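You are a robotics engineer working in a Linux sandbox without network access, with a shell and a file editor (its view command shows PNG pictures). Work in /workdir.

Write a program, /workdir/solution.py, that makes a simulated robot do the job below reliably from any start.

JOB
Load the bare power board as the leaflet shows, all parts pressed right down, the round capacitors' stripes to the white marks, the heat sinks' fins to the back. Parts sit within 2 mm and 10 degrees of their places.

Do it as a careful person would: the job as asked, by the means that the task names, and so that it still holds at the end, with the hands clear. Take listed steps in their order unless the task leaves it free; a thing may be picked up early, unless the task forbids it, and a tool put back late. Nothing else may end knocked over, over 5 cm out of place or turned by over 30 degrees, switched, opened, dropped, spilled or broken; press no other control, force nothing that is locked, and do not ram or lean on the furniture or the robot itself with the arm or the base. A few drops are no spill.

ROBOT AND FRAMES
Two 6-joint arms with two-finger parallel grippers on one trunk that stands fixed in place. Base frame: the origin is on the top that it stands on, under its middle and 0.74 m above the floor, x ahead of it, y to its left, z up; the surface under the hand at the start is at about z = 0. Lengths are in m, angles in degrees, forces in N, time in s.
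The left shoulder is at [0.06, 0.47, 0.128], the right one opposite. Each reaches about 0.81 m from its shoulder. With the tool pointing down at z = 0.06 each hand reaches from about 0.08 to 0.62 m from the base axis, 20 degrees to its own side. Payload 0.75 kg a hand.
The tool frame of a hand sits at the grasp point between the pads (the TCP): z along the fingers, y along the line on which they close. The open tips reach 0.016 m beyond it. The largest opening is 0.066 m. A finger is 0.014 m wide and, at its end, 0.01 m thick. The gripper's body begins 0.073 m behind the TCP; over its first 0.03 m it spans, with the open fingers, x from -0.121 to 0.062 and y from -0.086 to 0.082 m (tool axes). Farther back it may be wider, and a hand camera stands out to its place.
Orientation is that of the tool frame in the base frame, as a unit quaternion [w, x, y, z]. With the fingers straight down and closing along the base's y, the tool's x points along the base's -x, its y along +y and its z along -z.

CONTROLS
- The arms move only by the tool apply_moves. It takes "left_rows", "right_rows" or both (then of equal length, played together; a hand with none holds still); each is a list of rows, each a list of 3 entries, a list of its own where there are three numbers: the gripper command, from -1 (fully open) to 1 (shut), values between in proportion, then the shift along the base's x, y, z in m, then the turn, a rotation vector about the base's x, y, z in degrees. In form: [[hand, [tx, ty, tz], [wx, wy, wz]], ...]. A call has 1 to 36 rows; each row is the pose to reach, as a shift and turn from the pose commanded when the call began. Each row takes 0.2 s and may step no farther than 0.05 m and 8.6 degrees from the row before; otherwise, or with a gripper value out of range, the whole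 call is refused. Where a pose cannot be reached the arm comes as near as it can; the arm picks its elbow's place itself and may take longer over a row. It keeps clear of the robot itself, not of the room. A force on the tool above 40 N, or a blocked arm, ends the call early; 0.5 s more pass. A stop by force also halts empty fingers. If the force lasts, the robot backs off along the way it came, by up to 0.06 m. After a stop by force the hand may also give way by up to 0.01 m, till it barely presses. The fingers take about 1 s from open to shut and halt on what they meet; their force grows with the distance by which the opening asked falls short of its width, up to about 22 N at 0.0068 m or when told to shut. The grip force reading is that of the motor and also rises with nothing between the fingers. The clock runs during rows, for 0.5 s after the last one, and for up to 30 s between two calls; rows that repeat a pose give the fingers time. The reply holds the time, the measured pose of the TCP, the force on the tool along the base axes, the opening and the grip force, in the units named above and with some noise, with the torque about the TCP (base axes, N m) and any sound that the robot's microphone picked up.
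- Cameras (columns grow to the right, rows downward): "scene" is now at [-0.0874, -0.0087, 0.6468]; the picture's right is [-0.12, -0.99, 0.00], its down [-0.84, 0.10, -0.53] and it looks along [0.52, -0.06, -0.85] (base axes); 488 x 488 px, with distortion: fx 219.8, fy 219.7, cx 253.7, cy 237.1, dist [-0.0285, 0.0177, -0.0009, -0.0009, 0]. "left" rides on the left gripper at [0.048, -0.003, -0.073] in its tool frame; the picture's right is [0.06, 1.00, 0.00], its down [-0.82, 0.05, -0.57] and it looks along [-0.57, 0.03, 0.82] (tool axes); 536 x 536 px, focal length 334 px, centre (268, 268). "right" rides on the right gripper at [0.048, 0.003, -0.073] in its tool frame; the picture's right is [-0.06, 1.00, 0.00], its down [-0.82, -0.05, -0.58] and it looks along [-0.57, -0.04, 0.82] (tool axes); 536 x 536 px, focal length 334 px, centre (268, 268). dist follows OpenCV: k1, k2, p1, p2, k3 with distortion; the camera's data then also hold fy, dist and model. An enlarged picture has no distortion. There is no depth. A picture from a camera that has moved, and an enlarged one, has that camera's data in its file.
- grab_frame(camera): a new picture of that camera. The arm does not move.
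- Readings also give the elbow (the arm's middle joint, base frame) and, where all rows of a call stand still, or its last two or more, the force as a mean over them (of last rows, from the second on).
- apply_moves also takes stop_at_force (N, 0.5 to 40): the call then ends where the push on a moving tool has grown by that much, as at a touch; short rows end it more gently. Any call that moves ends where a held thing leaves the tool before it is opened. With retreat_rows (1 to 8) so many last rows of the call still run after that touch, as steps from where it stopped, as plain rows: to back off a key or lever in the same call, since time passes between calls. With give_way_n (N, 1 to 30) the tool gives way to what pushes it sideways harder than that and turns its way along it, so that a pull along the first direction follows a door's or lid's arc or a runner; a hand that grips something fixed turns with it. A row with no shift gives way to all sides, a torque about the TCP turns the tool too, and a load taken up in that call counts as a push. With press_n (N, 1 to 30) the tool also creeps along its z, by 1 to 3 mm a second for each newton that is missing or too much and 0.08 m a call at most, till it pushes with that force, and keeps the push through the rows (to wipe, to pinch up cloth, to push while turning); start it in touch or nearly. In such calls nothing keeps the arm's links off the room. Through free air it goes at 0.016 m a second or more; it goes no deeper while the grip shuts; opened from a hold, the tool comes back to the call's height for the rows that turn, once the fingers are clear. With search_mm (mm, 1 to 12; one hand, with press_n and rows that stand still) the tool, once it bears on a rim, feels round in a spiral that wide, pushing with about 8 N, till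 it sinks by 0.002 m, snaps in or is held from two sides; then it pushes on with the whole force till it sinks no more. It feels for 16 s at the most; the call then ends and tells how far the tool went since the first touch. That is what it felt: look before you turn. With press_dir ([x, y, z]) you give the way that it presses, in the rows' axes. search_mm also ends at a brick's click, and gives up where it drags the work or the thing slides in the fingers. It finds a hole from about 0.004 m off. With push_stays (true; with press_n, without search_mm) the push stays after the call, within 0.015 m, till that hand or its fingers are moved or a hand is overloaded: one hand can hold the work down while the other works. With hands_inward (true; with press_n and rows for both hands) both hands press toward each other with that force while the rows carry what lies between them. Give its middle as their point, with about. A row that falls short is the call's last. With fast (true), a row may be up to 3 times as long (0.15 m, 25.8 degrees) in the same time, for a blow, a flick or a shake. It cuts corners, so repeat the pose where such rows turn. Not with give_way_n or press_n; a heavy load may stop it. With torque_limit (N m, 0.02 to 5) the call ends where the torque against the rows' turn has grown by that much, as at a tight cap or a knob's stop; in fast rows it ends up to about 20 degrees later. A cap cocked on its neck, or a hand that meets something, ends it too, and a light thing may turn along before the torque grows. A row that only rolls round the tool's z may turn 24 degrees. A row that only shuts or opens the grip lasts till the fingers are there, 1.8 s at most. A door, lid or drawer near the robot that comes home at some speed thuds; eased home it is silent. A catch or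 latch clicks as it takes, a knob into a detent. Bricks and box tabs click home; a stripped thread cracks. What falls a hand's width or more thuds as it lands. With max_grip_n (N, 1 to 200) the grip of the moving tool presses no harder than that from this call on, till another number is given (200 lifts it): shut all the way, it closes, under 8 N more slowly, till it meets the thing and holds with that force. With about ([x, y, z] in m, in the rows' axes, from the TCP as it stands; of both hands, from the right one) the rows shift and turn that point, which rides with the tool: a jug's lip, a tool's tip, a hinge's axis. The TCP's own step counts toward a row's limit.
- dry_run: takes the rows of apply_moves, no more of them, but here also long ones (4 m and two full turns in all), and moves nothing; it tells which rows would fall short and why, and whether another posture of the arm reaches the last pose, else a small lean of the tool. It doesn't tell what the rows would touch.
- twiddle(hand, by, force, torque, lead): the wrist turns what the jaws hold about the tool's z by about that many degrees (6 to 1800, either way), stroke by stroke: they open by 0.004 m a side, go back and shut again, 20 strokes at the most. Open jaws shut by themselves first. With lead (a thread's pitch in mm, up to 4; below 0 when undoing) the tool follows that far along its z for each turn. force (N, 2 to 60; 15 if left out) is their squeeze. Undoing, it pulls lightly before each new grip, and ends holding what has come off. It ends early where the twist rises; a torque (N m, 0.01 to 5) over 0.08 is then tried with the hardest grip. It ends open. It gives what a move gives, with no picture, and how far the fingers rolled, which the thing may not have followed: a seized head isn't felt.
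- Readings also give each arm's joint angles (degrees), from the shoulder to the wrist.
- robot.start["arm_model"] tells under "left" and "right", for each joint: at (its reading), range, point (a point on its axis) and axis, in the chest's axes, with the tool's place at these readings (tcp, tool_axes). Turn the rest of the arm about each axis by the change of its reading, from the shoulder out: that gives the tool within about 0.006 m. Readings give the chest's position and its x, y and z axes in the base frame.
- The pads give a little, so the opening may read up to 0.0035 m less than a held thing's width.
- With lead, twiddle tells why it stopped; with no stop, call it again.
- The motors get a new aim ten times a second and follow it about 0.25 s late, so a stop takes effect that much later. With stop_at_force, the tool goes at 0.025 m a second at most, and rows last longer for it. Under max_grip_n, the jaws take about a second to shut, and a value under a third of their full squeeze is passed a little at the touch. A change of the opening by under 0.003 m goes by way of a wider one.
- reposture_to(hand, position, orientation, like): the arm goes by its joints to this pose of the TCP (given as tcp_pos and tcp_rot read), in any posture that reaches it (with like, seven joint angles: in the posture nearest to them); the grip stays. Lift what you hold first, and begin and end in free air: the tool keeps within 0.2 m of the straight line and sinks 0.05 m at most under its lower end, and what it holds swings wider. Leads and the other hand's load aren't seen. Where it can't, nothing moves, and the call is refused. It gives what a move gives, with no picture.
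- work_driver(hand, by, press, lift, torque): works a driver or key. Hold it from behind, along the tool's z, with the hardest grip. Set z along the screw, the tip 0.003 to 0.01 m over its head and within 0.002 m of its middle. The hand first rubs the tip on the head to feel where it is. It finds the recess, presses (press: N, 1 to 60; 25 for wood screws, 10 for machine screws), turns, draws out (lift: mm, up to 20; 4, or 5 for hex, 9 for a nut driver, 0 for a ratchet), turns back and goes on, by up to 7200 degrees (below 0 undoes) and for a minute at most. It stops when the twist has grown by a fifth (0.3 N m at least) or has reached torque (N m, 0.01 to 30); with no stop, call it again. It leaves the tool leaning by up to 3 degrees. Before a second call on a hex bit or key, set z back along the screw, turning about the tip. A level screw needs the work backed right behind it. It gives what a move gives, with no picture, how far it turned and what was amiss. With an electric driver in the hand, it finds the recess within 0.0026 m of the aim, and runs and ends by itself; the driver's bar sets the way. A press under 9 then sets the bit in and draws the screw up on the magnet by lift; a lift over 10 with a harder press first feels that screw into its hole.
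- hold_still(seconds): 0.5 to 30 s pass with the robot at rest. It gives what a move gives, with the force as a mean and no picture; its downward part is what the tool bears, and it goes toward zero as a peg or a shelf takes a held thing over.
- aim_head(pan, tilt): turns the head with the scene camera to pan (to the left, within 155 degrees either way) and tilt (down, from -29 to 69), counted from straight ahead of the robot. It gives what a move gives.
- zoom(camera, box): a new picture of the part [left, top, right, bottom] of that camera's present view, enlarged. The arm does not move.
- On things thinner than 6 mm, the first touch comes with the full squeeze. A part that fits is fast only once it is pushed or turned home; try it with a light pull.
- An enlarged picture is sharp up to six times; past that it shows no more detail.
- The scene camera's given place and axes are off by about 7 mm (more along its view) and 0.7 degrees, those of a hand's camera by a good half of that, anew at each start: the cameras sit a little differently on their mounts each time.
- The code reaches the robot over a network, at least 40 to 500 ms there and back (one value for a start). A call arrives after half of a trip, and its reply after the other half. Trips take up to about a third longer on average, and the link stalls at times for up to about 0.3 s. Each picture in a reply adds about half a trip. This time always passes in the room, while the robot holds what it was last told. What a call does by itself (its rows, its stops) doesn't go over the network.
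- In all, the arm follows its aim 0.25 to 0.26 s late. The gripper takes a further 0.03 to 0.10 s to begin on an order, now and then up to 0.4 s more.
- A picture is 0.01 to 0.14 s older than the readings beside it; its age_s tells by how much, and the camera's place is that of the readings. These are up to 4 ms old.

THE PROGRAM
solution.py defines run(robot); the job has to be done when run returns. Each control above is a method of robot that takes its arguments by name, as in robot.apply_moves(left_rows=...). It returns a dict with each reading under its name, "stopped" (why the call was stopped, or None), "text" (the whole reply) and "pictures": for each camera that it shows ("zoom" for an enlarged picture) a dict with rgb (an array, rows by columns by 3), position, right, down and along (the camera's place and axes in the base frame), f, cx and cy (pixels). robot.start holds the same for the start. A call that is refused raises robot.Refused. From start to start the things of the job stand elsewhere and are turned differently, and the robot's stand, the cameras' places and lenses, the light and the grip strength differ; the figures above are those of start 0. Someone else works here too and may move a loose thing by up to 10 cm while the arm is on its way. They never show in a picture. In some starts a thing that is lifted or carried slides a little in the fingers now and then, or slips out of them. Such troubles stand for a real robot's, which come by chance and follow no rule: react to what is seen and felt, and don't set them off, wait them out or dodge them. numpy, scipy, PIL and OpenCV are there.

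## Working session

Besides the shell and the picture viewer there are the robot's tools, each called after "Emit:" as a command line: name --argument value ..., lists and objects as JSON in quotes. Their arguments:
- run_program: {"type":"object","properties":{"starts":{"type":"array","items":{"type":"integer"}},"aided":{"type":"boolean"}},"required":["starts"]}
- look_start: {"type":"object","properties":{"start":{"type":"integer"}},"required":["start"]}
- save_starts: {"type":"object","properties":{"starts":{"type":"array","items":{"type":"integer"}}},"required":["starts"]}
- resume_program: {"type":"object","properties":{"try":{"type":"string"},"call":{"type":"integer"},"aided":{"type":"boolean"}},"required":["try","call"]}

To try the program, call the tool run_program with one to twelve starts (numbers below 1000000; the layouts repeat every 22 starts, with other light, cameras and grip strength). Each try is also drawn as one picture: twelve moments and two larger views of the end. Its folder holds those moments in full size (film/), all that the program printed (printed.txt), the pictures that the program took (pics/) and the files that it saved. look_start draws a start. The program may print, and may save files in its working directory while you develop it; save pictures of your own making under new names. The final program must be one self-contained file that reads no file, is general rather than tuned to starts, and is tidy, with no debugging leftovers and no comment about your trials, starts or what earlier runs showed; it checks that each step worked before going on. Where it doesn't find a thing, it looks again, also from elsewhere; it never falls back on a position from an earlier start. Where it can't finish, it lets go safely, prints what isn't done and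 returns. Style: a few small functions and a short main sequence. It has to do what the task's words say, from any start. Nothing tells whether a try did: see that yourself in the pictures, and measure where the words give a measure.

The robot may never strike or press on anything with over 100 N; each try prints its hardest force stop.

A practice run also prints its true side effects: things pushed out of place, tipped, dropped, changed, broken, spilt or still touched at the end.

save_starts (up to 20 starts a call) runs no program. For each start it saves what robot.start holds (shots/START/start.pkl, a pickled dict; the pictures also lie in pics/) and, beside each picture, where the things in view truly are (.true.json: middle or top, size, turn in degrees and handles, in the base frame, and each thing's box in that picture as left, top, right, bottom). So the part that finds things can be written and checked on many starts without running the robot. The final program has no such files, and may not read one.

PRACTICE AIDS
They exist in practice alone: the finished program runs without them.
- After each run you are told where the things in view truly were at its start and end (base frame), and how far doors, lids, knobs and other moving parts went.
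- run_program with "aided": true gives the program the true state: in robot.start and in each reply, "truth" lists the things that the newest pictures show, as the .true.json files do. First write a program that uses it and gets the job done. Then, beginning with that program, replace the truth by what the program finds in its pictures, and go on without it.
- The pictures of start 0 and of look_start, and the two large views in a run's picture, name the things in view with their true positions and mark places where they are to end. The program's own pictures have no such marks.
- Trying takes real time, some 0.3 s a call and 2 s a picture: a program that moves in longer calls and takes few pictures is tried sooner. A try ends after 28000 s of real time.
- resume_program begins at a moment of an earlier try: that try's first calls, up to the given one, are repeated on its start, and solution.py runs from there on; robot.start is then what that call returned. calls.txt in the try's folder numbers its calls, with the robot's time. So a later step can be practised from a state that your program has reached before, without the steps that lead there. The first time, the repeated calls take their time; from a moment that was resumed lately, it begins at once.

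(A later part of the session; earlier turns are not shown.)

```bash
cd /workdir/runs; for s in 13 19; do echo == $s; sed -n '/checkpoint/,/RESULT fuse cover/p' 019_start$s/log.txt | grep -v truth | cut -c1-260 | sed 's/stopped in row 2 (.* hand): it sank and bears again, or is held from two sides; the commanded pose is now the measured one/SANK/' ; done; cat ../dev/mont.py; ls 019_start13/dbg | grep -v -E "spot|pkl" | head -60 | tr '\n' ' '
```

```text
== 13
146 408 checkpoint ==== filled 0 loose 20 cpu 254 rss 220 wall 15:35
148 414 first fuse 37 0.81 at (435.2 167.5 9.0) moved (0.7 -0.5 -1.3) (53.8 -50.9 -163.9)
150 419 examine fuse 65 0.74 at (435.2 167.9 9.8) moved (0.0 0.5 0.7) (-6.8 1.7 -3.0)
150 419 pick fuse 4.08 left (-0.0 1.0 -0.0) (0.0 0.0 1.0) (0.0 -1.0 0.0) (0.0 2.5 -0.0)
152 424 again fuse 34 0.75 at (435.5 168.0 9.1) moved (0.3 0.0 -0.7) (0.1 -0.1 0.1)
155 428 reached (-0.7 0.1 -0.3) (-6.0 4.0 4.8)
156 428 pinch fuse 5.10 6.10 (0.4 -0.4 0.4)(0.4 0.0 0.1)
158 430 inspect fuse 21 0.74 at (4.0 -0.2 14.8) moved (0.1 -0.2 -0.6) (-0.0 2.9 -0.5)
160 433 print 294.24 0.96 (-0.3 0.3 -0.2)(0.1 -0.0 0.1)
161 433 inspect fuse 27 0.79 at (4.5 -0.3 13.0) moved (0.5 -0.1 -1.8) (0.1 1.4 0.2)
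163 436 above (0.3 0.4 5.9)(0.1 -0.2 -0.0) off 0.5 6.0 F (1.2 -0.4 6.2) w 5.1
165 438 down (2.2 1.0 5.8)(0.3 -0.7 -0.1) off 2.4 5.9 F (0.1 1.6 16.7) w 5.1
167 439 pushed (2.4 1.1 5.8)(0.3 -0.8 0.1) off 2.6 5.9 F (-1.7 2.6 12.7) w 5.1
169 451 reply SANK ['the left tool went since the first touch: [-0.0033, 0.0054, -0.0076]', 'stopped in row 2 (left hand): it sank and bears
171 453 felt (-3.5 -2.3 -1.7)(0.3 0.9 0.3) off 4.2 -1.5 F (-1.0 1.3 -0.1) w 5.1
174 457 home (-2.2 -2.4 -1.4)(0.5 0.2 0.2) off 3.3 -1.4 F (-0.6 1.2 -1.9) w 5.1
176 457 inspect fuse 17 0.69 at (6.8 -0.5 8.2) moved (2.3 -0.2 -4.8) (0.0 -14.6 -0.2)
176 457 seen (-4.7 -2.5 2.9)(0.5 -14.4 0.3) off 5.6 5.9 F (-0.6 1.2 -1.9) w 5.1
the fuse lies badly in the fingers; trying again
178 459 checkpoint ==== filled 0 loose 19 cpu 262 rss 220 wall 15:37
178 459 pass 18.63 (0.0 1.0 0.0) (-0.5 0.0 -0.9) (13.4 -0.0 -0.7)
181 469 inspect fuse 29 0.82 at (3.6 -0.3 10.9) moved (-3.2 0.2 2.7) (-0.0 23.6 0.3)
the fuse has slid in the fingers; trying again
181 469 checkpoint ==== filled 0 loose 19 cpu 267 rss 243 wall 15:37
the fuse cannot be passed on; trying again
181 469 checkpoint ==== filled 0 loose 19 cpu 271 rss 243 wall 15:38
187 486 first fuse 28 0.73 at (360.8 428.2 19.9) moved (-2.1 1.4 -3.1) (59.5 -51.8 -4.0)
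189 491 examine fuse 44 0.66 at (362.3 427.1 17.1) moved (1.5 -1.2 -2.7) (3.3 -10.4 -1.5)
189 491 pick fuse 5.72 left (0.0 1.0 0.0) (0.0 0.0 1.0) (0.0 -1.0 0.0) (0.0 2.5 -0.0)
191 495 again fuse 32 0.76 at (362.5 427.1 16.8) moved (0.2 0.0 -0.3) (0.1 0.1 0.3)
194 498 reached (0.4 -0.5 -0.5) (-0.1 -0.7 3.2)
195 499 pinch fuse 4.90 6.10 (-1.1 1.2 0.4)(-0.4 -0.4 -0.0)
197 501 inspect fuse 20 0.69 at (4.2 -0.3 13.5) moved (2.0 -0.3 -2.0) (0.1 3.9 -0.4)
199 504 print 269.17 0.96 (-0.3 -1.9 -0.0)(0.1 -0.0 0.3)
200 504 inspect fuse 26 0.77 at (4.2 -0.4 13.5) moved (-0.0 -0.0 0.0) (0.1 -0.2 0.1)
203 508 above (0.3 0.3 7.1)(-0.1 0.2 -0.2) off 0.4 7.2 F (-1.3 4.7 0.8) w 4.9
205 510 down (1.7 0.2 5.4)(0.3 -0.5 -0.1) off 1.7 5.5 F (0.1 -2.2 13.2) w 4.9
207 511 pushed (1.7 0.2 5.4)(0.3 -0.6 -0.1) off 1.7 5.5 F (-0.9 -3.3 13.7) w 4.9
209 524 reply SANK ['the left tool went since the first touch: [-0.0008, 0.0035, -0.0068]', 'heard: snap', 'stopped in row 2 (left hand): it
211 525 felt (-1.6 -0.7 -1.3)(0.8 -1.3 0.2) off 1.8 -1.0 F (0.3 -1.7 0.3) w 5.4
214 529 home (-1.5 -0.3 -1.9)(1.1 -2.1 0.2) off 1.6 -1.4 F (-0.9 1.3 -1.8) w 5.4
216 529 inspect fuse 18 0.69 at (4.4 -0.4 12.4) moved (0.3 0.0 -1.0) (0.0 -2.6 0.1)
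216 529 seen (-1.8 -0.4 -0.6)(1.2 -4.7 0.1) off 1.9 0.4 F (-0.9 1.3 -1.8) w 5.4
220 533 seated fuse 27 0.72 at (231.1 122.0 42.9) moved (-0.2 0.0 -0.7) (0.2 0.0 0.1)
RESULT fuse True 533
220 533 checkpoint ==== filled 1 loose 19 cpu 277 rss 243 wall 15:40
222 536 first fuse cover 40 0.79 at (329.7 297.3 20.3) moved (-2.0 0.9 -3.6) (66.1 43.1 157.4)
224 541 examine fuse cover 87 0.75 at (329.4 297.7 21.1) moved (-0.3 0.4 0.7) (3.5 1.4 0.3)
224 541 pick fuse cover 1.12 left (0.0 0.0 1.0) (0.0 1.0 0.0) (0.0 0.0 -1.0) (-0.0 -0.0 8.5)
226 545 again fuse cover 59 0.80 at (329.3 297.7 21.4) moved (-0.0 0.0 0.3) (-0.1 0.2 0.1)
228 548 reached (-0.1 0.4 -0.4) (0.2 0.1 3.2)
229 550 pinch fuse cover 14.10 15.00 (-0.8 0.4 -0.2)(-0.3 0.0 0.2)
231 551 inspect fuse cover 47 0.82 at (3.8 -0.3 14.1) moved (1.1 -0.3 -0.2) (0.9 -2.7 -0.3)
233 554 print 307.60 0.94 (0.2 -0.4 -0.0)(0.1 -0.0 0.1)
234 554 inspect fuse cover 50 0.85 at (3.6 -0.4 14.1) moved (-0.2 -0.0 -0.0) (0.5 1.4 0.0)
240 561 above (0.3 -0.1 10.2)(-0.0 -0.0 0.1) off 0.3 10.2 F (1.8 -4.5 0.4) w 14.1
242 562 down (0.7 0.1 6.5)(0.0 -0.1 0.1) off 0.7 6.5 F (-0.2 -0.7 2.6) w 14.1
244 563 pushed (-0.0 0.1 5.5)(-0.0 -0.0 0.1) off 0.1 5.5 F (1.5 -4.8 -0.3) w 14.1
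246 566 reply None ['heard: snap']
247 567 home (0.2 -0.1 -0.7)(0.3 -1.2 0.1) off 0.2 -0.4 F (0.0 1.5 -4.7) w 14.1
249 567 inspect fuse cover 47 0.86 at (3.9 -0.3 13.2) moved (0.3 0.0 -0.8) (0.2 1.5 -0.1)
249 567 seen (-0.8 -0.2 0.2)(0.1 0.4 0.3) off 0.8 0.3 F (0.0 1.5 -4.7) w 14.1
251 569 reply None ['heard: pop']
253 571 seated fuse cover 75 0.85 at (231.0 121.7 44.7) moved (0.1 -0.1 0.7) (0.1 0.2 -0.0)
RESULT fuse cover True 571
253 571 checkpoint ==== filled 2 loose 18 cpu 284 rss 243 wall 15:41
255 575 first output header 72 0.81 at (184.1 -408.6 6.4) moved (-0.9 0.7 -0.1) (9.5 3.2 -0.1)
257 579 examine output header 151 0.79 at (184.2 -408.4 6.5) moved (0.1 0.2 0.1) (2.6 0.2 -0.1)
257 579 room output header (181.8 -402.3 6.4)(-21.8 115.0 -116.2)
there is no room to grasp the output header; trying again
257 579 checkpoint ==== filled 2 loose 18 cpu 290 rss 243 wall 15:41
259 585 first output header 82 0.80 at (184.1 -407.9 5.4) moved (-0.1 0.5 -1.1) (-0.5 0.6 0.3)
261 589 examine output header 124 0.73 at (184.2 -408.0 6.9) moved (0.2 -0.1 1.5) (1.4 -0.8 0.0)
261 589 room output header (181.8 -402.0 6.9)(-21.5 115.5 -115.0)
there is no room to grasp the output header; trying again
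261 589 checkpoint ==== filled 2 loose 18 cpu 294 rss 243 wall 15:41
263 593 first output header 57 0.74 at (183.9 -411.1 1.4) moved (-0.4 -3.1 -5.5) (-17.2 1.8 -1.6)
265 598 examine output header 138 0.77 at (184.2 -408.0 6.3) moved (0.3 3.1 4.9) (17.6 -1.2 1.2)
265 598 room output header (181.8 -402.0 6.4)(-21.9 116.4 -114.9)
there is no room to grasp the output header; trying again
265 598 checkpoint ==== filled 2 loose 18 cpu 298 rss 243 wall 15:41
267 601 first output header 70 0.73 at (184.2 -408.3 5.9) moved (0.0 -0.2 -0.4) (65.4 -166.4 6.6)
269 605 examine output header 141 0.79 at (184.3 -408.0 6.4) moved (0.0 0.3 0.4) (-65.6 166.5 -7.8)
269 605 room output header (181.9 -401.9 6.4)(-22.0 115.6 -115.7)
there is no room to grasp the output header; trying again
RESULT output header False 605
269 605 checkpoint ==== filled 2 loose 18 cpu 300 rss 243 wall 15:42
271 609 first mains header 63 0.78 at (78.4 272.0 3.7) moved (-0.4 0.1 -1.4) (1.8 1.7 0.2)
273 614 examine mains header 104 0.70 at (78.9 271.5 4.7) moved (0.4 -0.5 1.0) (-0.3 -4.0 0.7)
273 614 pick mains header 14.49 left (-0.1 -1.0 -0.0) (-1.0 0.0 0.0) (0.0 1.0 0.0) (0.0 -1.0 -1.5)
275 621 again mains header 61 0.82 at (78.9 271.5 4.8) moved (-0.0 -0.0 0.1) (0.2 0.2 0.1)
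277 624 reached (0.7 0.1 -0.8) (-0.6 -0.2 3.3)
278 625 pinch mains header 15.70 16.00 (-1.4 -0.4 0.8)(0.2 -0.3 -0.2)
280 627 inspect mains header 63 0.84 at (-5.0 -0.3 11.8) moved (1.1 -0.3 -2.5) (-1.1 -2.5 0.1)
280 627 pass 11.83 (-0.0 -1.0 0.0) (-0.5 0.0 -0.9) (-2.1 0.0 10.8)
283 634 inspect mains header 62 0.83 at (-5.1 -0.3 11.8) moved (-0.1 0.0 0.0) (-0.1 2.0 -0.1)
284 634 again mains header 37 0.76 at (348.4 -159.7 135.5) moved (-0.5 0.6 0.7) (0.2 -0.4 0.4)
286 637 reached (-0.3 0.1 0.1) (8.9 4.0 -0.3)
287 639 pinch mains header 9.30 10.00 (0.8 0.4 -0.0)(0.0 -0.0 0.1)
290 642 inspect mains header 39 0.71 at (8.3 1.0 15.2) moved (0.1 1.0 0.0) (2.2 0.5 -0.1)
293 651 print 96.10 0.99 (-0.1 -0.2 0.1)(-0.0 0.0 -0.0)
294 651 inspect mains header 51 0.83 at (8.0 1.2 15.6) moved (-0.2 0.3 0.3) (0.5 0.4 -1.0)
299 657 above (0.4 0.2 6.4)(0.1 -0.1 0.2) off 0.5 6.4 F (3.1 8.3 1.8) w 9.2
300 658 down (-1.1 -0.0 4.5)(0.1 0.5 0.1) off 1.1 4.5 F (-2.1 -6.4 3.7) w 9.2
301 659 pushed (-0.6 -0.3 4.4)(-0.2 0.2 0.2) off 0.7 4.4 F (-2.4 -7.4 4.9) w 9.2
302 665 reply SANK ['the right tool went since the first touch: [-0.0016, -0.0021, -0.0055]', 'stopped in row 2 (right hand): it sank and b
304 667 felt (0.6 -1.2 -0.1)(0.6 1.9 0.2) off 1.3 0.1 F (-2.8 -7.6 -2.4) w 9.2
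306 670 home (-5.6 -1.0 -2.3)(1.1 4.6 0.2) off 5.7 -1.8 F (-2.0 -6.2 -1.9) w 9.2
307 670 inspect mains header 40 0.81 at (7.7 1.5 10.2) moved (-0.3 0.3 -5.4) (-1.8 21.6 1.7)
307 670 seen (-1.3 0.4 2.5)(-1.0 -17.0 0.6) off 1.6 4.3 F (-2.0 -6.2 -1.9) w 9.2
the mains header lies badly in the fingers; trying again
308 672 checkpoint ==== filled 2 loose 17 cpu 314 rss 243 wall 15:43
308 672 pass 18.02 (-1.0 0.0 0.0) (0.0 0.3 1.0) (0.0 2.6 0.8)
311 681 inspect mains header 45 0.87 at (7.8 1.5 10.7) moved (0.1 -0.1 0.5) (-0.4 2.0 0.6)
312 681 again mains header 50 0.95 at (259.2 241.0 137.0) moved (-0.9 0.5 0.7) (-0.2 -0.2 -0.1)
314 684 reached (-0.3 0.8 0.2) (6.8 -1.5 -3.0)
315 686 pinch mains header 16.10 16.00 (0.6 0.1 -0.8)(-0.3 0.2 -0.1)
318 689 inspect mains header 64 0.94 at (1.6 -0.2 17.0) moved (1.5 -0.2 0.5) (-0.0 0.3 -0.0)
318 689 pass 9.39 (-0.0 -1.0 0.0) (-0.5 0.0 -0.9) (-2.1 0.0 10.8)
321 695 inspect mains header 63 0.94 at (1.7 -0.3 16.7) moved (0.1 -0.1 -0.3) (0.4 -0.1 0.2)
322 695 again mains header 39 0.82 at (262.2 239.2 163.1) moved (0.8 -0.6 0.1) (0.1 0.3 -0.1)
326 700 reached (1.3 0.9 -0.5) (-1.8 -12.6 0.1)
327 702 pinch mains header 9.10 10.00 (-1.2 -0.5 0.8)(0.2 -0.1 0.2)
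330 705 inspect mains header 23 0.55 at (1.9 0.7 20.7) moved (-4.2 0.7 4.7) (1.6 -6.2 0.7)
330 705 other way mains header 39 0.74 at (3.3 1.4 18.1) moved (-2.9 1.4 2.1) (82.9 1.0 159.1)
330 705 pass 15.92 (0.0 1.0 0.0) (-1.0 0.0 -0.3) (4.8 -0.0 -0.5)
333 713 inspect mains header 46 0.80 at (3.8 1.5 17.0) moved (0.5 0.1 -1.2) (0.0 4.6 -0.4)
334 713 again mains header 52 0.81 at (338.6 160.3 121.2) moved (-0.3 -0.8 0.6) (-0.2 -0.3 -0.3)
336 716 reached (-0.6 -0.3 0.2) (0.4 1.2 3.5)
337 718 pinch mains header 9.10 10.00 (1.0 0.6 -0.4)(-0.1 0.1 0.2)
340 721 inspect mains header 58 0.83 at (13.1 -0.2 14.9) moved (0.7 -0.2 0.1) (-0.6 0.1 0.4)
the mains header lies badly in the fingers; trying again
340 721 checkpoint ==== filled 2 loose 17 cpu 323 rss 243 wall 15:44
341 724 pass 8.12 (-0.0 -1.0 0.0) (0.5 -0.0 -0.9) (-2.6 0.0 11.0)
344 732 inspect mains header 59 0.84 at (13.2 -0.2 15.0) moved (0.0 -0.0 0.0) (0.0 0.0 -0.0)
345 732 again mains header 53 0.84 at (258.7 234.6 132.5) moved (0.8 0.0 0.2) (-0.2 -0.1 0.0)
351 738 reached (-1.2 1.1 0.4) (1.4 7.6 2.2)
352 739 pinch mains header 9.20 10.00 (2.3 -0.4 -0.4)(0.3 0.1 0.0)
355 742 inspect mains header 37 0.81 at (4.2 1.0 17.8) moved (-1.5 1.0 0.5) (3.1 1.9 1.8)
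358 754 print 131.34 0.97 (0.5 0.3 -0.4)(0.0 -0.0 0.0)
359 754 inspect mains header 36 0.81 at (4.3 1.0 17.8) moved (0.1 0.0 0.0) (0.1 0.7 -0.0)
362 758 above (-0.1 0.5 6.8)(-0.0 0.1 -0.0) off 0.5 6.8 F (3.9 12.8 -1.1) w 9.1
363 759 down (-1.0 -0.8 3.4)(0.0 0.1 -0.2) off 1.3 3.4 F (0.9 0.2 6.8) w 9.1
364 760 pushed (-0.7 -0.6 3.0)(0.1 0.0 0.1) off 0.9 3.0 F (2.9 9.6 7.4) w 9.1
365 778 reply None ['the right tool went since the first touch: [-0.001, -0.0039, -0.0008]']
366 779 felt (3.1 -0.9 -1.0)(0.3 2.4 1.0) off 3.2 -0.7 F (-0.3 -4.4 -1.5) w 9.2
368 782 home (-1.4 0.7 -1.8)(0.7 4.5 0.6) off 1.6 -1.3 F (-0.9 -3.8 2.4) w 9.1
369 782 inspect mains header 42 0.84 at (3.9 1.1 16.8) moved (-0.4 0.0 -1.0) (0.5 -5.3 -0.5)
369 782 seen (-1.0 -0.1 -1.0)(0.5 -0.8 1.1) off 1.1 -1.0 F (-0.9 -3.8 2.4) w 9.1
372 786 seated mains header 51 0.76 at (230.6 170.3 45.4) moved (-0.0 -0.0 1.4) (-1.1 -0.4 0.5)
374 791 first mains header 55 0.79 at (229.9 172.6 44.3) moved (-0.7 2.2 0.3) (3.7 3.4 -179.5)
376 795 examine mains header 114 0.78 at (229.9 171.7 43.4) moved (0.0 -0.9 -0.9) (8.8 4.6 -179.7)
376 795 off seat 1.49 -0.49
RESULT mains header True 795
== 19
136 434 checkpoint ==== filled 0 loose 23 cpu 253 rss 219 wall 15:35
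138 451 first fuse 39 0.80 at (481.2 -50.1 10.0) moved (-0.2 0.3 -1.6) (-10.2 -2.0 -1.8)
140 461 examine fuse 65 0.74 at (481.4 -50.2 9.8) moved (0.2 -0.0 -0.2) (-23.3 -115.2 -124.7)
140 461 pick fuse 24.78 right (-0.0 1.0 0.0) (0.0 -0.0 -1.0) (-0.3 -1.0 0.0) (4.6 1.7 0.0)
142 475 again fuse 33 0.73 at (481.3 -50.2 9.8) moved (-0.1 0.0 0.1) (0.0 0.0 0.1)
146 481 reached (0.4 -1.3 -1.6) (6.5 8.3 10.6)
147 482 pinch fuse 5.40 6.26 (-0.1 0.8 1.7)(-0.3 -0.1 0.3)
149 484 inspect fuse 23 0.77 at (6.1 0.3 16.4) moved (-1.2 0.3 -0.7) (0.0 4.9 -0.1)
149 484 pass 18.37 (0.0 -1.0 0.0) (0.5 -0.0 -0.9) (-13.4 0.0 -0.7)
152 490 inspect fuse 22 0.74 at (5.4 0.3 17.6) moved (-0.7 0.0 1.2) (0.1 0.6 -0.3)
153 490 again fuse 29 0.83 at (342.1 159.3 124.7) moved (-0.6 -1.4 1.7) (0.1 0.7 6.5)
155 495 reached (-0.2 -0.2 0.1) (9.2 -4.2 -1.4)
156 497 pinch fuse 5.60 6.12 (0.0 0.4 0.1)(-0.1 -0.2 0.2)
159 500 inspect fuse 37 0.77 at (15.3 -0.2 18.1) moved (-0.0 -0.2 -0.7) (0.2 -1.4 -0.2)
159 500 pass 10.62 (0.0 -0.0 -1.0) (-0.3 -1.0 0.0) (0.1 0.3 0.0)
162 509 inspect fuse 30 0.70 at (14.9 -0.2 19.4) moved (-0.5 0.0 1.4) (0.2 1.2 -0.1)
163 509 again fuse 15 0.62 at (254.6 166.1 128.2) moved (2.4 0.6 0.5) (0.0 -0.1 -5.9)
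167 516 reached (-0.8 0.2 -0.2) (-2.5 -14.5 -1.6)
168 518 pinch fuse 5.20 6.02 (0.9 -0.1 0.3)(0.2 0.0 -0.1)
171 521 inspect fuse 21 0.70 at (3.0 0.2 14.2) moved (-1.3 0.2 1.2) (-0.1 3.0 0.6)
173 530 print 292.91 0.87 (-0.2 0.0 -0.2)(0.0 -0.0 0.0)
174 530 inspect fuse 26 0.75 at (3.2 0.3 13.5) moved (0.2 0.1 -0.7) (0.2 -1.1 -0.9)
176 535 above (-0.2 -0.1 5.4)(0.0 0.1 0.1) off 0.3 5.4 F (0.3 1.9 3.3) w 5.2
178 537 down (-0.1 -0.3 4.5)(0.0 0.2 0.0) off 0.3 4.6 F (2.6 5.2 4.7) w 5.2
180 539 pushed (-0.2 -0.3 3.5)(0.1 0.3 -0.0) off 0.4 3.6 F (2.3 4.9 5.9) w 5.2
182 550 reply SANK ['the right tool went since the first touch: [0.0001, 0.0012, -0.0038]', 'heard: snap', 'stopped in row 2 (right hand): 
184 552 felt (-0.9 -0.6 -0.5)(-0.0 0.0 0.2) off 1.1 -0.5 F (-4.3 -6.8 -0.5) w 5.2
187 556 home (-1.7 -0.8 -1.7)(0.3 1.8 0.2) off 1.9 -1.3 F (-3.0 -6.7 0.2) w 5.2
189 556 inspect fuse 25 0.77 at (2.3 0.4 10.9) moved (-0.9 0.1 -2.7) (-0.1 5.7 0.3)
189 556 seen (-1.4 0.0 0.9)(0.4 7.5 -0.2) off 1.5 2.5 F (-3.0 -6.7 0.2) w 5.2
191 561 reply None ['heard: pop']
193 562 print 277.12 0.86 (0.2 -0.7 -0.2)(0.0 -0.0 0.3)
194 562 inspect fuse 25 0.73 at (2.0 0.4 11.4) moved (-0.3 -0.0 0.6) (0.1 -0.4 -0.5)
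197 568 above (0.3 -0.3 6.1)(0.1 -0.2 0.2) off 0.5 6.1 F (-6.3 -12.5 -0.2) w 5.2
199 570 down (-1.1 -0.5 5.3)(0.1 0.5 0.1) off 1.3 5.4 F (6.4 13.5 2.4) w 5.2
201 572 pushed (-1.3 -0.4 5.2)(0.2 0.6 0.2) off 1.3 5.3 F (2.9 7.2 1.0) w 5.2
203 590 reply None ['the right tool went since the first touch: [-0.0011, 0.0005, -0.0029]']
204 591 felt (-1.3 -1.2 0.1)(1.2 1.1 -0.3) off 1.8 0.3 F (-4.1 -8.9 -0.4) w 5.2
207 596 home (-1.6 -0.8 0.2)(1.8 2.6 0.2) off 1.8 0.7 F (-4.2 -9.3 0.0) w 5.2
209 596 inspect fuse 33 0.83 at (3.0 0.3 7.1) moved (1.0 -0.1 -4.4) (-0.0 12.9 -0.1)
209 596 seen (-2.9 -0.7 5.2)(1.9 15.4 0.4) off 3.4 8.4 F (-4.2 -9.3 0.0) w 5.2
the fuse lies badly in the fingers; trying again
211 600 checkpoint ==== filled 0 loose 22 cpu 272 rss 240 wall 15:40
< truncated lines 200-236 >
....2 -0.7)(0.0 0.1 -0.1)
284 738 inspect fuse cover 58 0.83 at (3.7 -0.1 14.4) moved (0.4 -0.1 0.5) (-0.2 -0.5 -0.3)
286 744 print 261.48 0.94 (0.1 0.3 0.2)(0.1 0.0 -0.2)
287 744 inspect fuse cover 61 0.84 at (3.7 -0.1 14.5) moved (-0.1 0.0 0.1) (0.1 0.3 0.0)
289 748 above (-0.2 0.1 10.0)(0.1 -0.0 -0.0) off 0.2 10.0 F (2.0 -5.0 1.2) w 14.3
291 750 down (0.2 0.5 6.1)(0.0 0.1 0.1) off 0.6 6.1 F (0.2 -0.4 3.4) w 14.3
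293 752 pushed (-1.1 0.4 4.3)(-0.1 0.3 0.0) off 1.2 4.4 F (3.8 -9.0 0.2) w 14.3
295 755 reply None ['heard: snap']
296 756 home (-0.2 1.2 -1.3)(0.8 -1.4 0.1) off 1.2 -0.9 F (-1.3 3.0 -3.4) w 14.3
298 756 inspect fuse cover 59 0.88 at (4.1 -0.1 13.3) moved (0.4 0.0 -1.2) (0.7 1.4 0.0)
298 756 seen (-0.3 0.3 0.3)(-0.0 -0.1 0.1) off 0.4 0.3 F (-1.3 3.0 -3.4) w 14.3
302 762 seated fuse cover 76 0.86 at (278.1 63.0 44.9) moved (0.0 -0.0 0.9) (0.2 0.0 0.0)
RESULT fuse cover True 762
302 762 checkpoint ==== filled 2 loose 21 cpu 293 rss 240 wall 15:44
304 767 first mains header 54 0.79 at (411.9 472.0 9.7) moved (1.2 3.2 -1.6) (-0.3 -0.2 -0.2)
306 773 examine mains header 98 0.75 at (411.7 472.0 9.3) moved (-0.2 0.1 -0.4) (-2.0 1.5 1.1)
306 773 pick mains header 12.02 left (1.0 -0.0 -0.0) (0.0 1.0 0.0) (-1.0 0.0 -0.0) (4.0 -0.0 -1.5)
308 782 again mains header 51 0.87 at (411.9 472.1 9.2) moved (0.2 0.0 -0.1) (0.2 -0.2 -0.1)
310 785 reached (0.1 0.6 -0.9) (1.6 0.4 3.6)
311 787 pinch mains header 9.10 10.00 (0.1 -0.5 0.7)(0.0 -0.1 0.1)
313 789 inspect mains header 51 0.82 at (11.6 -0.0 18.0) moved (0.0 -0.0 0.8) (-0.7 0.1 0.3)
313 789 pass 6.97 (-0.0 -1.0 0.0) (0.3 -0.0 -1.0) (-1.0 0.0 10.2)
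316 799 inspect mains header 54 0.87 at (11.5 -0.0 18.3) moved (-0.1 0.0 0.3) (0.0 -0.5 -0.1)
317 799 again mains header 54 0.86 at (337.3 157.4 129.9) moved (1.3 0.3 0.5) (-0.0 -0.0 0.1)
320 805 reached (0.7 0.5 -0.4) (-2.3 -12.4 -0.4)
321 807 pinch mains header 8.80 10.00 (-0.3 1.1 0.5)(-0.3 -0.1 0.2)
324 810 inspect mains header 47 0.84 at (1.7 0.3 18.2) moved (-1.4 0.3 1.3) (0.6 -0.1 0.2)
327 823 print 240.92 0.93 (-0.6 0.5 -0.2)(0.0 -0.0 0.0)
328 823 inspect mains header 46 0.83 at (1.5 0.3 18.6) moved (-0.2 0.0 0.4) (-0.2 0.2 -0.2)
329 827 above (0.5 -0.2 5.9)(-0.2 -0.1 0.1) off 0.6 6.0 F (2.2 6.9 3.1) w 8.7
330 828 down (0.8 -0.3 0.4)(0.1 -0.2 0.0) off 0.9 0.4 F (1.8 2.7 3.4) w 8.7
332 832 home (-1.0 0.3 -2.3)(0.5 1.2 0.1) off 1.1 -2.1 F (1.3 4.0 3.2) w 8.8
333 832 inspect mains header 45 0.81 at (0.6 0.3 16.8) moved (-0.9 -0.0 -1.8) (0.3 -0.7 0.0)
333 832 seen (-0.5 0.8 -1.5)(0.2 0.4 0.0) off 0.9 -1.5 F (1.3 4.0 3.2) w 8.8
336 836 seated mains header 53 0.86 at (278.7 112.9 43.5) moved (0.2 0.3 -0.5) (-1.5 1.1 0.2)
RESULT mains header True 836
336 836 checkpoint ==== filled 3 loose 20 cpu 305 rss 240 wall 15:46
338 840 first output header 21 0.94 at (428.2 -128.7 25.4) moved (4.5 4.5 -2.2) (33.4 -4.5 -13.1)
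340 845 examine output header 56 0.74 at (428.7 -125.9 32.9) moved (0.5 2.8 7.5) (-3.3 -9.3 4.0)
340 845 room output header (428.7 -119.9 30.4)(0.7 -100.4 149.3)
there is no room to grasp the output header; trying again
340 845 checkpoint ==== filled 3 loose 20 cpu 309 rss 240 wall 15:46
342 849 first output header 33 0.57 at (423.8 -134.8 35.7) moved (-4.9 -8.9 2.8) (-61.2 16.9 14.8)
344 855 examine output header 21 0.60 at (428.2 -126.6 33.7) moved (4.4 8.2 -2.0) (-8.2 160.8 -10.4)
344 855 room output header (428.5 -125.1 40.0)(166.4 1.4 -3.6)
there is no room to grasp the output header; trying again
344 855 checkpoint ==== filled 3 loose 20 cpu 314 rss 240 wall 15:46
346 860 first output header 31 0.70 at (428.2 -126.0 33.7) moved (-0.0 0.6 0.0) (-101.8 1.9 7.0)
348 866 examine output header 12 0.47 at (428.5 -126.1 31.8) moved (0.3 -0.1 -2.0) (-0.4 -5.6 0.2)
350 872 overview (349.6 11.2 44.0) 628
351 872 spot output header -16 0.49 at (424.9 -31.6 48.6) moved (-0.0 -0.0 -0.0) (0.0 0.0 -0.0)
352 872 spot output header -9 0.36 at (358.3 -96.3 51.0) moved (-0.0 -0.0 0.0) (0.0 -0.0 0.0)
353 872 spot output header -13 0.32 at (407.9 54.6 43.4) moved (0.0 0.0 -0.0) (0.0 0.0 -0.0)
354 872 spot output header -24 0.27 at (362.3 -47.5 43.7) moved (-0.0 -0.0 0.0) (-0.0 0.0 -0.0)
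355 872 spot output header 4 0.44 at (279.7 -89.2 44.0) moved (0.0 0.0 -0.0) (0.0 -0.0 0.0)
356 872 spot output header -11 0.28 at (361.6 53.4 44.5) moved (0.0 0.0 0.0) (0.0 -0.0 0.0)
357 872 spot output header -9 0.36 at (313.8 -96.3 50.8) moved (-0.0 -0.0 0.0) (-0.0 0.0 0.0)
358 872 spot output header -8 0.35 at (264.0 -34.9 44.7) moved (0.0 -0.0 0.0) (0.0 0.0 -0.0)
359 872 spot output header -22 0.28 at (377.4 5.6 38.6) moved (0.0 0.0 -0.0) (0.0 0.0 -0.0)
360 872 spot output header -31 0.22 at (414.5 -85.7 53.7) moved (0.0 0.0 -0.0) (-0.0 -0.0 0.0)
361 872 spot output header -19 0.37 at (412.0 105.2 45.5) moved (0.0 -0.0 0.0) (0.0 0.0 -0.0)
362 872 spot output header -13 0.36 at (314.4 -38.8 44.7) moved (0.0 0.0 -0.0) (-0.0 0.0 -0.0)
363 872 spot output header -13 0.41 at (317.1 4.9 44.0) moved (0.0 0.0 -0.0) (-0.0 -0.0 0.0)
364 872 spot output header -20 0.26 at (216.7 52.0 9.3) moved (-0.0 0.0 -0.0) (-0.0 0.0 0.0)
365 872 spot output header -23 0.25 at (218.3 53.3 16.7) moved (0.0 -0.0 -0.0) (0.0 -0.0 0.0)
367 902 overview (368.5 140.4 38.0) 571
368 902 spot output header -3 0.34 at (313.3 125.8 41.3) moved (0.0 -0.0 0.0) (0.0 0.0 -0.0)
369 902 spot output header -12 0.28 at (361.5 101.7 45.0) moved (0.0 0.0 0.0) (0.0 0.0 -0.0)
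370 902 spot output header -13 0.36 at (461.5 194.9 10.2) moved (-0.0 0.0 -0.0) (0.0 -0.0 -0.0)
371 902 spot output header -5 0.43 at (279.2 15.4 39.8) moved (0.0 0.0 -0.0) (0.0 -0.0 -0.0)
372 902 spot output header -25 0.24 at (412.5 185.3 15.4) moved (0.0 -0.0 0.0) (0.0 -0.0 -0.0)
374 913 overview (362.1 -153.8 25.4) 545
375 913 spot output header -21 0.42 at (432.2 -96.3 35.7) moved (0.0 0.0 0.0) (0.0 -0.0 -0.0)
376 913 spot output header -19 0.33 at (419.8 -46.6 50.2) moved (0.0 0.0 0.0) (-0.0 0.0 -0.0)
378 920 overview (256.3 -152.1 24.5) 496
379 920 spot output header 20 0.64 at (134.3 -236.9 13.5) moved (0.0 -0.0 -0.0) (-0.0 0.0 -0.0)
380 920 spot output header -3 0.38 at (374.9 -108.7 43.2) moved (0.0 -0.0 0.0) (0.0 0.0 0.0)
382 927 first output header 72 0.75 at (124.3 -241.2 3.0) moved (-1.2 -0.8 -3.3) (140.9 -107.5 2.8)
384 934 examine output header 105 0.69 at (124.1 -240.4 4.4) moved (-0.2 0.8 1.4) (-0.2 -1.5 0.0)
384 934 pick output header 7.52 right (0.0 1.0 -0.0) (-1.0 0.0 0.0) (-0.0 -1.0 0.3) (0.0 2.1 6.0)
386 942 again output header 78 0.81 at (124.3 -240.5 4.2) moved (0.2 -0.2 -0.2) (-0.2 -0.3 0.0)
388 946 reply stopped in row 1 (right hand): the force on the tool passed its limit at 40 N (the readings are from after the stop); the commanded pose is now the measured one ['stops so far: 1, the hardest at 40 N', 'stopped in row 1 (right hand): the force on
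a move was stopped (stopped in row 1 (right hand): the force on the tool passed its limit at 40 N (the readings are from after the stop); the commanded pose is now the measured one); trying again
390 949 checkpoint ==== filled 3 loose 20 cpu 351 rss 240 wall 15:48
391 951 reply None ['stops so far: 1, the hardest at 40 N']
392 952 reply None ['stops so far: 1, the hardest at 40 N']
393 952 first output header 75 0.79 at (124.3 -240.5 4.3) moved (-0.0 0.1 0.1) (0.9 1.3 0.1)
394 961 reply None ['stops so far: 1, the hardest at 40 N']
395 961 examine output header 127 0.78 at (124.2 -240.4 4.7) moved (-0.1 0.1 0.4) (144.4 -107.3 1.7)
395 961 pick output header 10.19 right (-0.0 -1.0 -0.0) (1.0 -0.0 0.0) (0.0 1.0 -0.0) (-0.0 -1.0 6.5)
396 972 reply None ['stops so far: 1, the hardest at 40 N']
397 972 again output header 85 0.86 at (124.3 -240.5 4.4) moved (0.1 -0.1 -0.3) (0.0 -0.2 -0.2)
398 974 reply None ['stops so far: 1, the hardest at 40 N']
399 975 reply None ['stops so far: 1, the hardest at 40 N']
399 975 reached (0.1 -0.2 -0.2) (0.3 1.4 3.0)
400 976 reply None ['stops so far: 1, the hardest at 40 N']
400 976 pinch output header 27.60 28.00 (0.1 0.2 -0.5)(-0.1 -0.1 0.2)
401 978 reply None ['stops so far: 1, the hardest at 40 N']
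402 978 inspect output header 91 0.85 at (3.4 0.3 12.8) moved (-0.0 0.3 -0.2) (-0.2 1.1 0.1)
402 978 pass 6.65 (-0.0 -1.0 0.0) (0.3 -0.0 -1.0) (3.1 0.0 10.4)
403 984 reply None ['stops so far: 1, the hardest at 40 N']
404 989 reply None ['stops so far: 1, the hardest at 40 N']
405 990 reply None ['stops so far: 1, the hardest at 40 N']
406 990 inspect output header 82 0.78 at (3.2 0.4 13.4) moved (-0.2 0.0 0.6) (-0.5 0.4 -0.2)
407 990 again output header 84 0.91 at (263.9 -160.2 128.1) moved (0.9 -0.7 0.8) (-0.4 -0.0 0.3)
408 994 reply None ['stops so far: 1, the hardest at 40 N']
409 995 reply None ['stops so far: 1, the hardest at 40 N']
409 995 reached (-0.8 -0.1 -0.5) (-2.8 10.7 -0.5)
410 997 reply None ['stops so far: 1, the hardest at 40 N']
410 997 pinch output header 9.30 10.00 (0.7 -1.4 0.6)(0.3 0.1 0.2)
411 998 reply None ['stops so far: 1, the hardest at 40 N']
412 1000 reply None ['stops so far: 1, the hardest at 40 N']
413 1000 inspect output header 58 0.83 at (0.5 -0.0 17.0) moved (0.4 -0.0 0.9) (0.0 -2.6 0.2)
414 1010 reply None ['stops so far: 1, the hardest at 40 N']
415 1010 print 173.13 0.90 (-0.1 -0.1 0.0)(0.0 0.0 -0.1)
416 1010 inspect output header 67 0.82 at (1.2 -0.1 16.0) moved (0.7 -0.1 -1.0) (-0.3 2.9 -0.4)
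417 1013 reply None ['stops so far: 1, the hardest at 40 N']
418 1014 reply None ['stops so far: 1, the hardest at 40 N']
419 1016 reply None ['stops so far: 1, the hardest at 40 N']
420 1017 reply None ['stops so far: 1, the hardest at 40 N']
421 1018 reply None ['stops so far: 1, the hardest at 40 N']
422 1019 reply None ['stops so far: 1, the hardest at 40 N']
422 1019 above (-0.2 0.3 6.2)(0.1 0.1 -0.2) off 0.4 6.2 F (3.0 -7.2 -2.6) w 9.3
423 1020 reply None ['stops so far: 1, the hardest at 40 N']
423 1020 down (1.0 0.4 2.9)(-0.1 -0.6 0.1) off 1.1 3.0 F (0.0 -2.9 3.3) w 9.3
424 1022 reply None ['stops so far: 1, the hardest at 40 N']
424 1022 pushed (1.0 0.3 2.8)(0.3 -0.4 -0.0) off 1.0 2.9 F (-2.9 6.4 -1.1) w 9.3
425 1039 reply None ['the left tool went since the first touch: [-0.0017, 0.0021, -0.0005]', 'stops so far: 1, the hardest at 40 N']
426 1041 felt (-0.7 -1.3 -1.2)(0.1 -0.2 -0.5) off 1.6 -1.1 F (3.7 -9.5 5.0) w 9.3
427 1043 reply None ['stops so far: 1, the hardest at 40 N']
428 1044 home (0.8 -1.2 -2.0)(0.5 -1.7 -0.5) off 1.5 -1.6 F (-2.7 5.8 -2.6) w 9.3
429 1044 inspect output header 67 0.83 at (-0.2 -0.1 14.5) moved (-1.4 -0.0 -1.5) (-0.4 -4.0 -0.0)
429 1044 seen (-2.7 -1.8 -0.6)(0.2 2.4 -0.4) off 3.3 -0.1 F (-2.7 5.8 -2.6) w 9.3
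430 1047 reply None ['stops so far: 1, the hardest at 40 N']
431 1049 reply None ['stops so far: 1, the hardest at 40 N']
432 1049 print 147.66 0.92 (-1.3 -1.4 -0.0)(-0.0 0.0 -0.6)
433 1049 inspect output header 69 0.84 at (0.3 -0.1 14.0) moved (0.5 -0.0 -0.5) (-0.1 2.5 -0.2)
434 1052 reply None ['stops so far: 1, the hardest at 40 N']
435 1054 reply None ['stops so far: 1, the hardest at 40 N']
436 1055 reply None ['stops so far: 1, the hardest at 40 N']
437 1056 reply None ['stops so far: 1, the hardest at 40 N']
437 1056 above (0.2 0.3 7.1)(0.1 -0.0 -0.2) off 0.4 7.1 F (3.4 -6.5 -0.3) w 9.3
438 1057 reply None ['stops so far: 1, the hardest at 40 N']
438 1057 down (0.6 0.4 3.3)(0.3 -0.4 -0.0) off 0.7 3.4 F (1.0 -2.5 3.4) w 9.3
439 1058 reply None ['stops so far: 1, the hardest at 40 N']
439 1058 pushed (0.6 0.4 3.0)(0.2 -0.2 -0.1) off 0.8 3.0 F (-2.9 7.4 1.4) w 9.3
440 1076 reply None ['the left tool went since the first touch: [-0.0017, 0.0034, -0.0001]', 'stops so far: 1, the hardest at 40 N']
441 1077 felt (-2.5 -1.5 -0.5)(-0.7 -0.4 -1.3) off 3.0 -0.4 F (-1.7 4.7 -1.3) w 9.4
442 1080 reply None ['stops so far: 1, the hardest at 40 N']
443 1081 home (-1.9 -1.2 -0.3)(-0.3 -1.8 -0.9) off 2.3 0.0 F (-1.4 3.8 -0.8) w 9.4
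444 1081 inspect output header 69 0.84 at (0.3 -0.1 13.9) moved (-0.0 0.0 -0.2) (-0.0 -0.4 -0.2)
444 1081 seen (-3.5 -1.9 0.1)(-0.5 -1.2 -0.6) off 4.0 0.4 F (-1.4 3.8 -0.8) w 9.4
445 1084 reply None ['stops so far: 1, the hardest at 40 N']
446 1085 reply None ['stops so far: 1, the hardest at 40 N']
447 1085 print 175.38 0.93 (-2.2 -0.9 0.0)(-0.0 0.0 -0.6)
448 1085 inspect output header 71 0.85 at (0.3 -0.0 13.8) moved (0.0 0.0 -0.1) (-0.1 0.1 0.0)
449 1089 reply None ['stops so far: 1, the hardest at 40 N']
450 1090 reply None ['stops so far: 1, the hardest at 40 N']
451 1091 reply None ['stops so far: 1, the hardest at 40 N']
452 1092 reply None ['stops so far: 1, the hardest at 40 N']
452 1092 above (-0.1 0.6 6.2)(0.1 0.1 0.0) off 0.6 6.2 F (4.7 -12.4 -1.6) w 9.4
453 1093 reply None ['stops so far: 1, the hardest at 40 N']
453 1093 down (0.8 0.5 3.0)(0.2 -0.1 0.1) off 1.0 3.0 F (0.6 -1.1 2.8) w 9.4
454 1095 reply None ['stops so far: 1, the hardest at 40 N']
454 1095 pushed (1.0 0.3 0.8)(0.2 -0.1 0.0) off 1.0 0.8 F (3.2 -9.7 2.1) w 9.4
455 1097 reply None ['stops so far: 1, the hardest at 40 N']
456 1098 home (1.4 0.5 0.1)(0.4 -1.3 0.1) off 1.5 0.4 F (-1.4 3.7 -1.8) w 9.4
457 1098 inspect output header 68 0.82 at (0.3 -0.0 13.8) moved (-0.0 0.0 0.0) (-0.1 -0.2 0.0)
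457 1098 seen (0.3 -0.4 0.4)(0.3 -1.0 0.2) off 0.5 0.6 F (-1.4 3.7 -1.8) w 9.4
458 1101 reply None ['stops so far: 1, the hardest at 40 N']
459 1103 reply None ['stops so far: 1, the hardest at 40 N']
460 1103 seated output header 68 0.81 at (274.6 -86.5 43.6) moved (-0.1 -0.2 -0.4) (0.7 -0.6 0.1)
RESULT output header True 1103
461 1108 reply None ['stops so far: 1, the hardest at 40 N']
import cv2,sys,numpy as np,glob
def mont(ims,cols,out,size=None):
    ims=[cv2.imread(i) if isinstance(i,str) else i for i in ims]
    if size: ims=[cv2.resize(i,(size,size),interpolation=cv2.INTER_AREA if i.shape[0]>size else cv2.INTER_CUBIC) for i in ims]
    while len(ims)%cols: ims.append(np.zeros_like(ims[0]))
    cv2.imwrite(out,np.vstack([np.hstack(ims[i:i+cols]) for i in range(0,len(ims),cols)]))
if __name__=='__main__':
    mont(sys.argv[4:],int(sys.argv[2]),sys.argv[1],int(sys.argv[3]))
0033_first.jpg 0034_examine.jpg 0035_examine.jpg 0036_again.jpg 0037_inspect.jpg 0038_inspect.jpg 0039_above.jpg 0040_down.jpg 0041_pushed.jpg 0042_felt.jpg 0043_home.jpg 0044_inspect.jpg 0045_seen.jpg 0046_inspect.jpg 0047_first.jpg 0048_examine.jpg 0049_examine.jpg 0050_again.jpg 0051_inspect.jpg 0052_inspect.jpg 0053_above.jpg 0054_down.jpg 0055_pushed.jpg 0056_felt.jpg 0057_home.jpg 0058_inspect.jpg 0059_seen.jpg 0060_seated.jpg 0061_first.jpg 0062_examine.jpg 0063_examine.jpg 0064_again.jpg 0065_inspect.jpg 0066_inspect.jpg 0067_above.jpg 0068_down.jpg 0069_pushed.jpg 0070_home.jpg 0071_inspect.jpg 0072_seen.jpg 0073_seated.jpg 0074_first.jpg 0075_examine.jpg 0076_examine.jpg 0077_first.jpg 0078_examine.jpg 0079_examine.jpg 0080_first.jpg 0081_examine.jpg 0082_examine.jpg 0083_first.jpg 0084_examine.jpg 0085_examine.jpg 0086_first.jpg 0087_examine.jpg 0088_examine.jpg 0089_again.jpg 0090_inspect.jpg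 0091_inspect.jpg 0092_again.jpg 
```

```bash
cd /workdir/runs/019_start13/dbg; python3 /workdir/dev/mont.py /tmp/m.png 4 400 0039_above.jpg 0040_down.jpg 0042_felt.jpg 0045_seen.jpg 0053_above.jpg 0054_down.jpg 0056_felt.jpg 0060_seated.jpg 0067_above.jpg 0069_pushed.jpg 0072_seen.jpg 0073_seated.jpg
```

```text
(no output)
```

View /tmp/m.png

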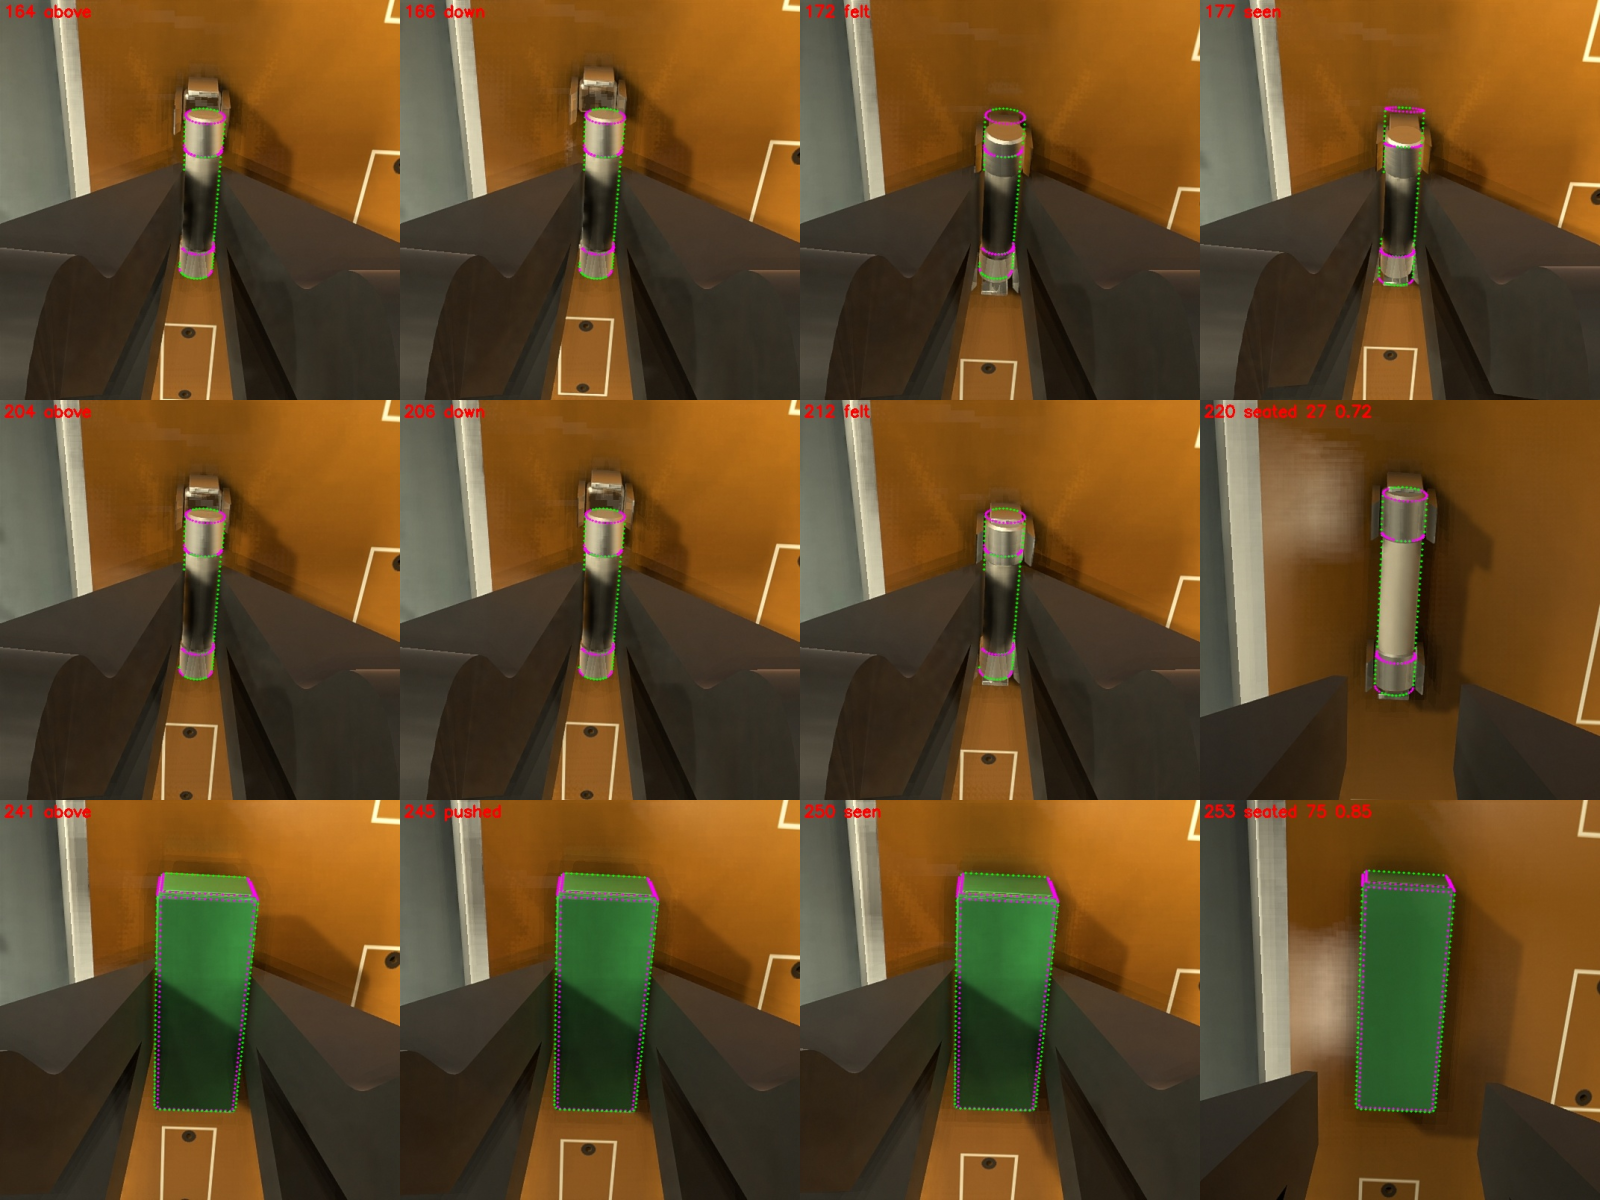

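```bash
cd /workdir/runs/019_start5/dbg; python3 /workdir/dev/mont.py /tmp/m.png 5 320 $(ls *_above.jpg *_pushed.jpg *_felt.jpg *_seen.jpg | sort | head -20)
```

```text
(no output)
```

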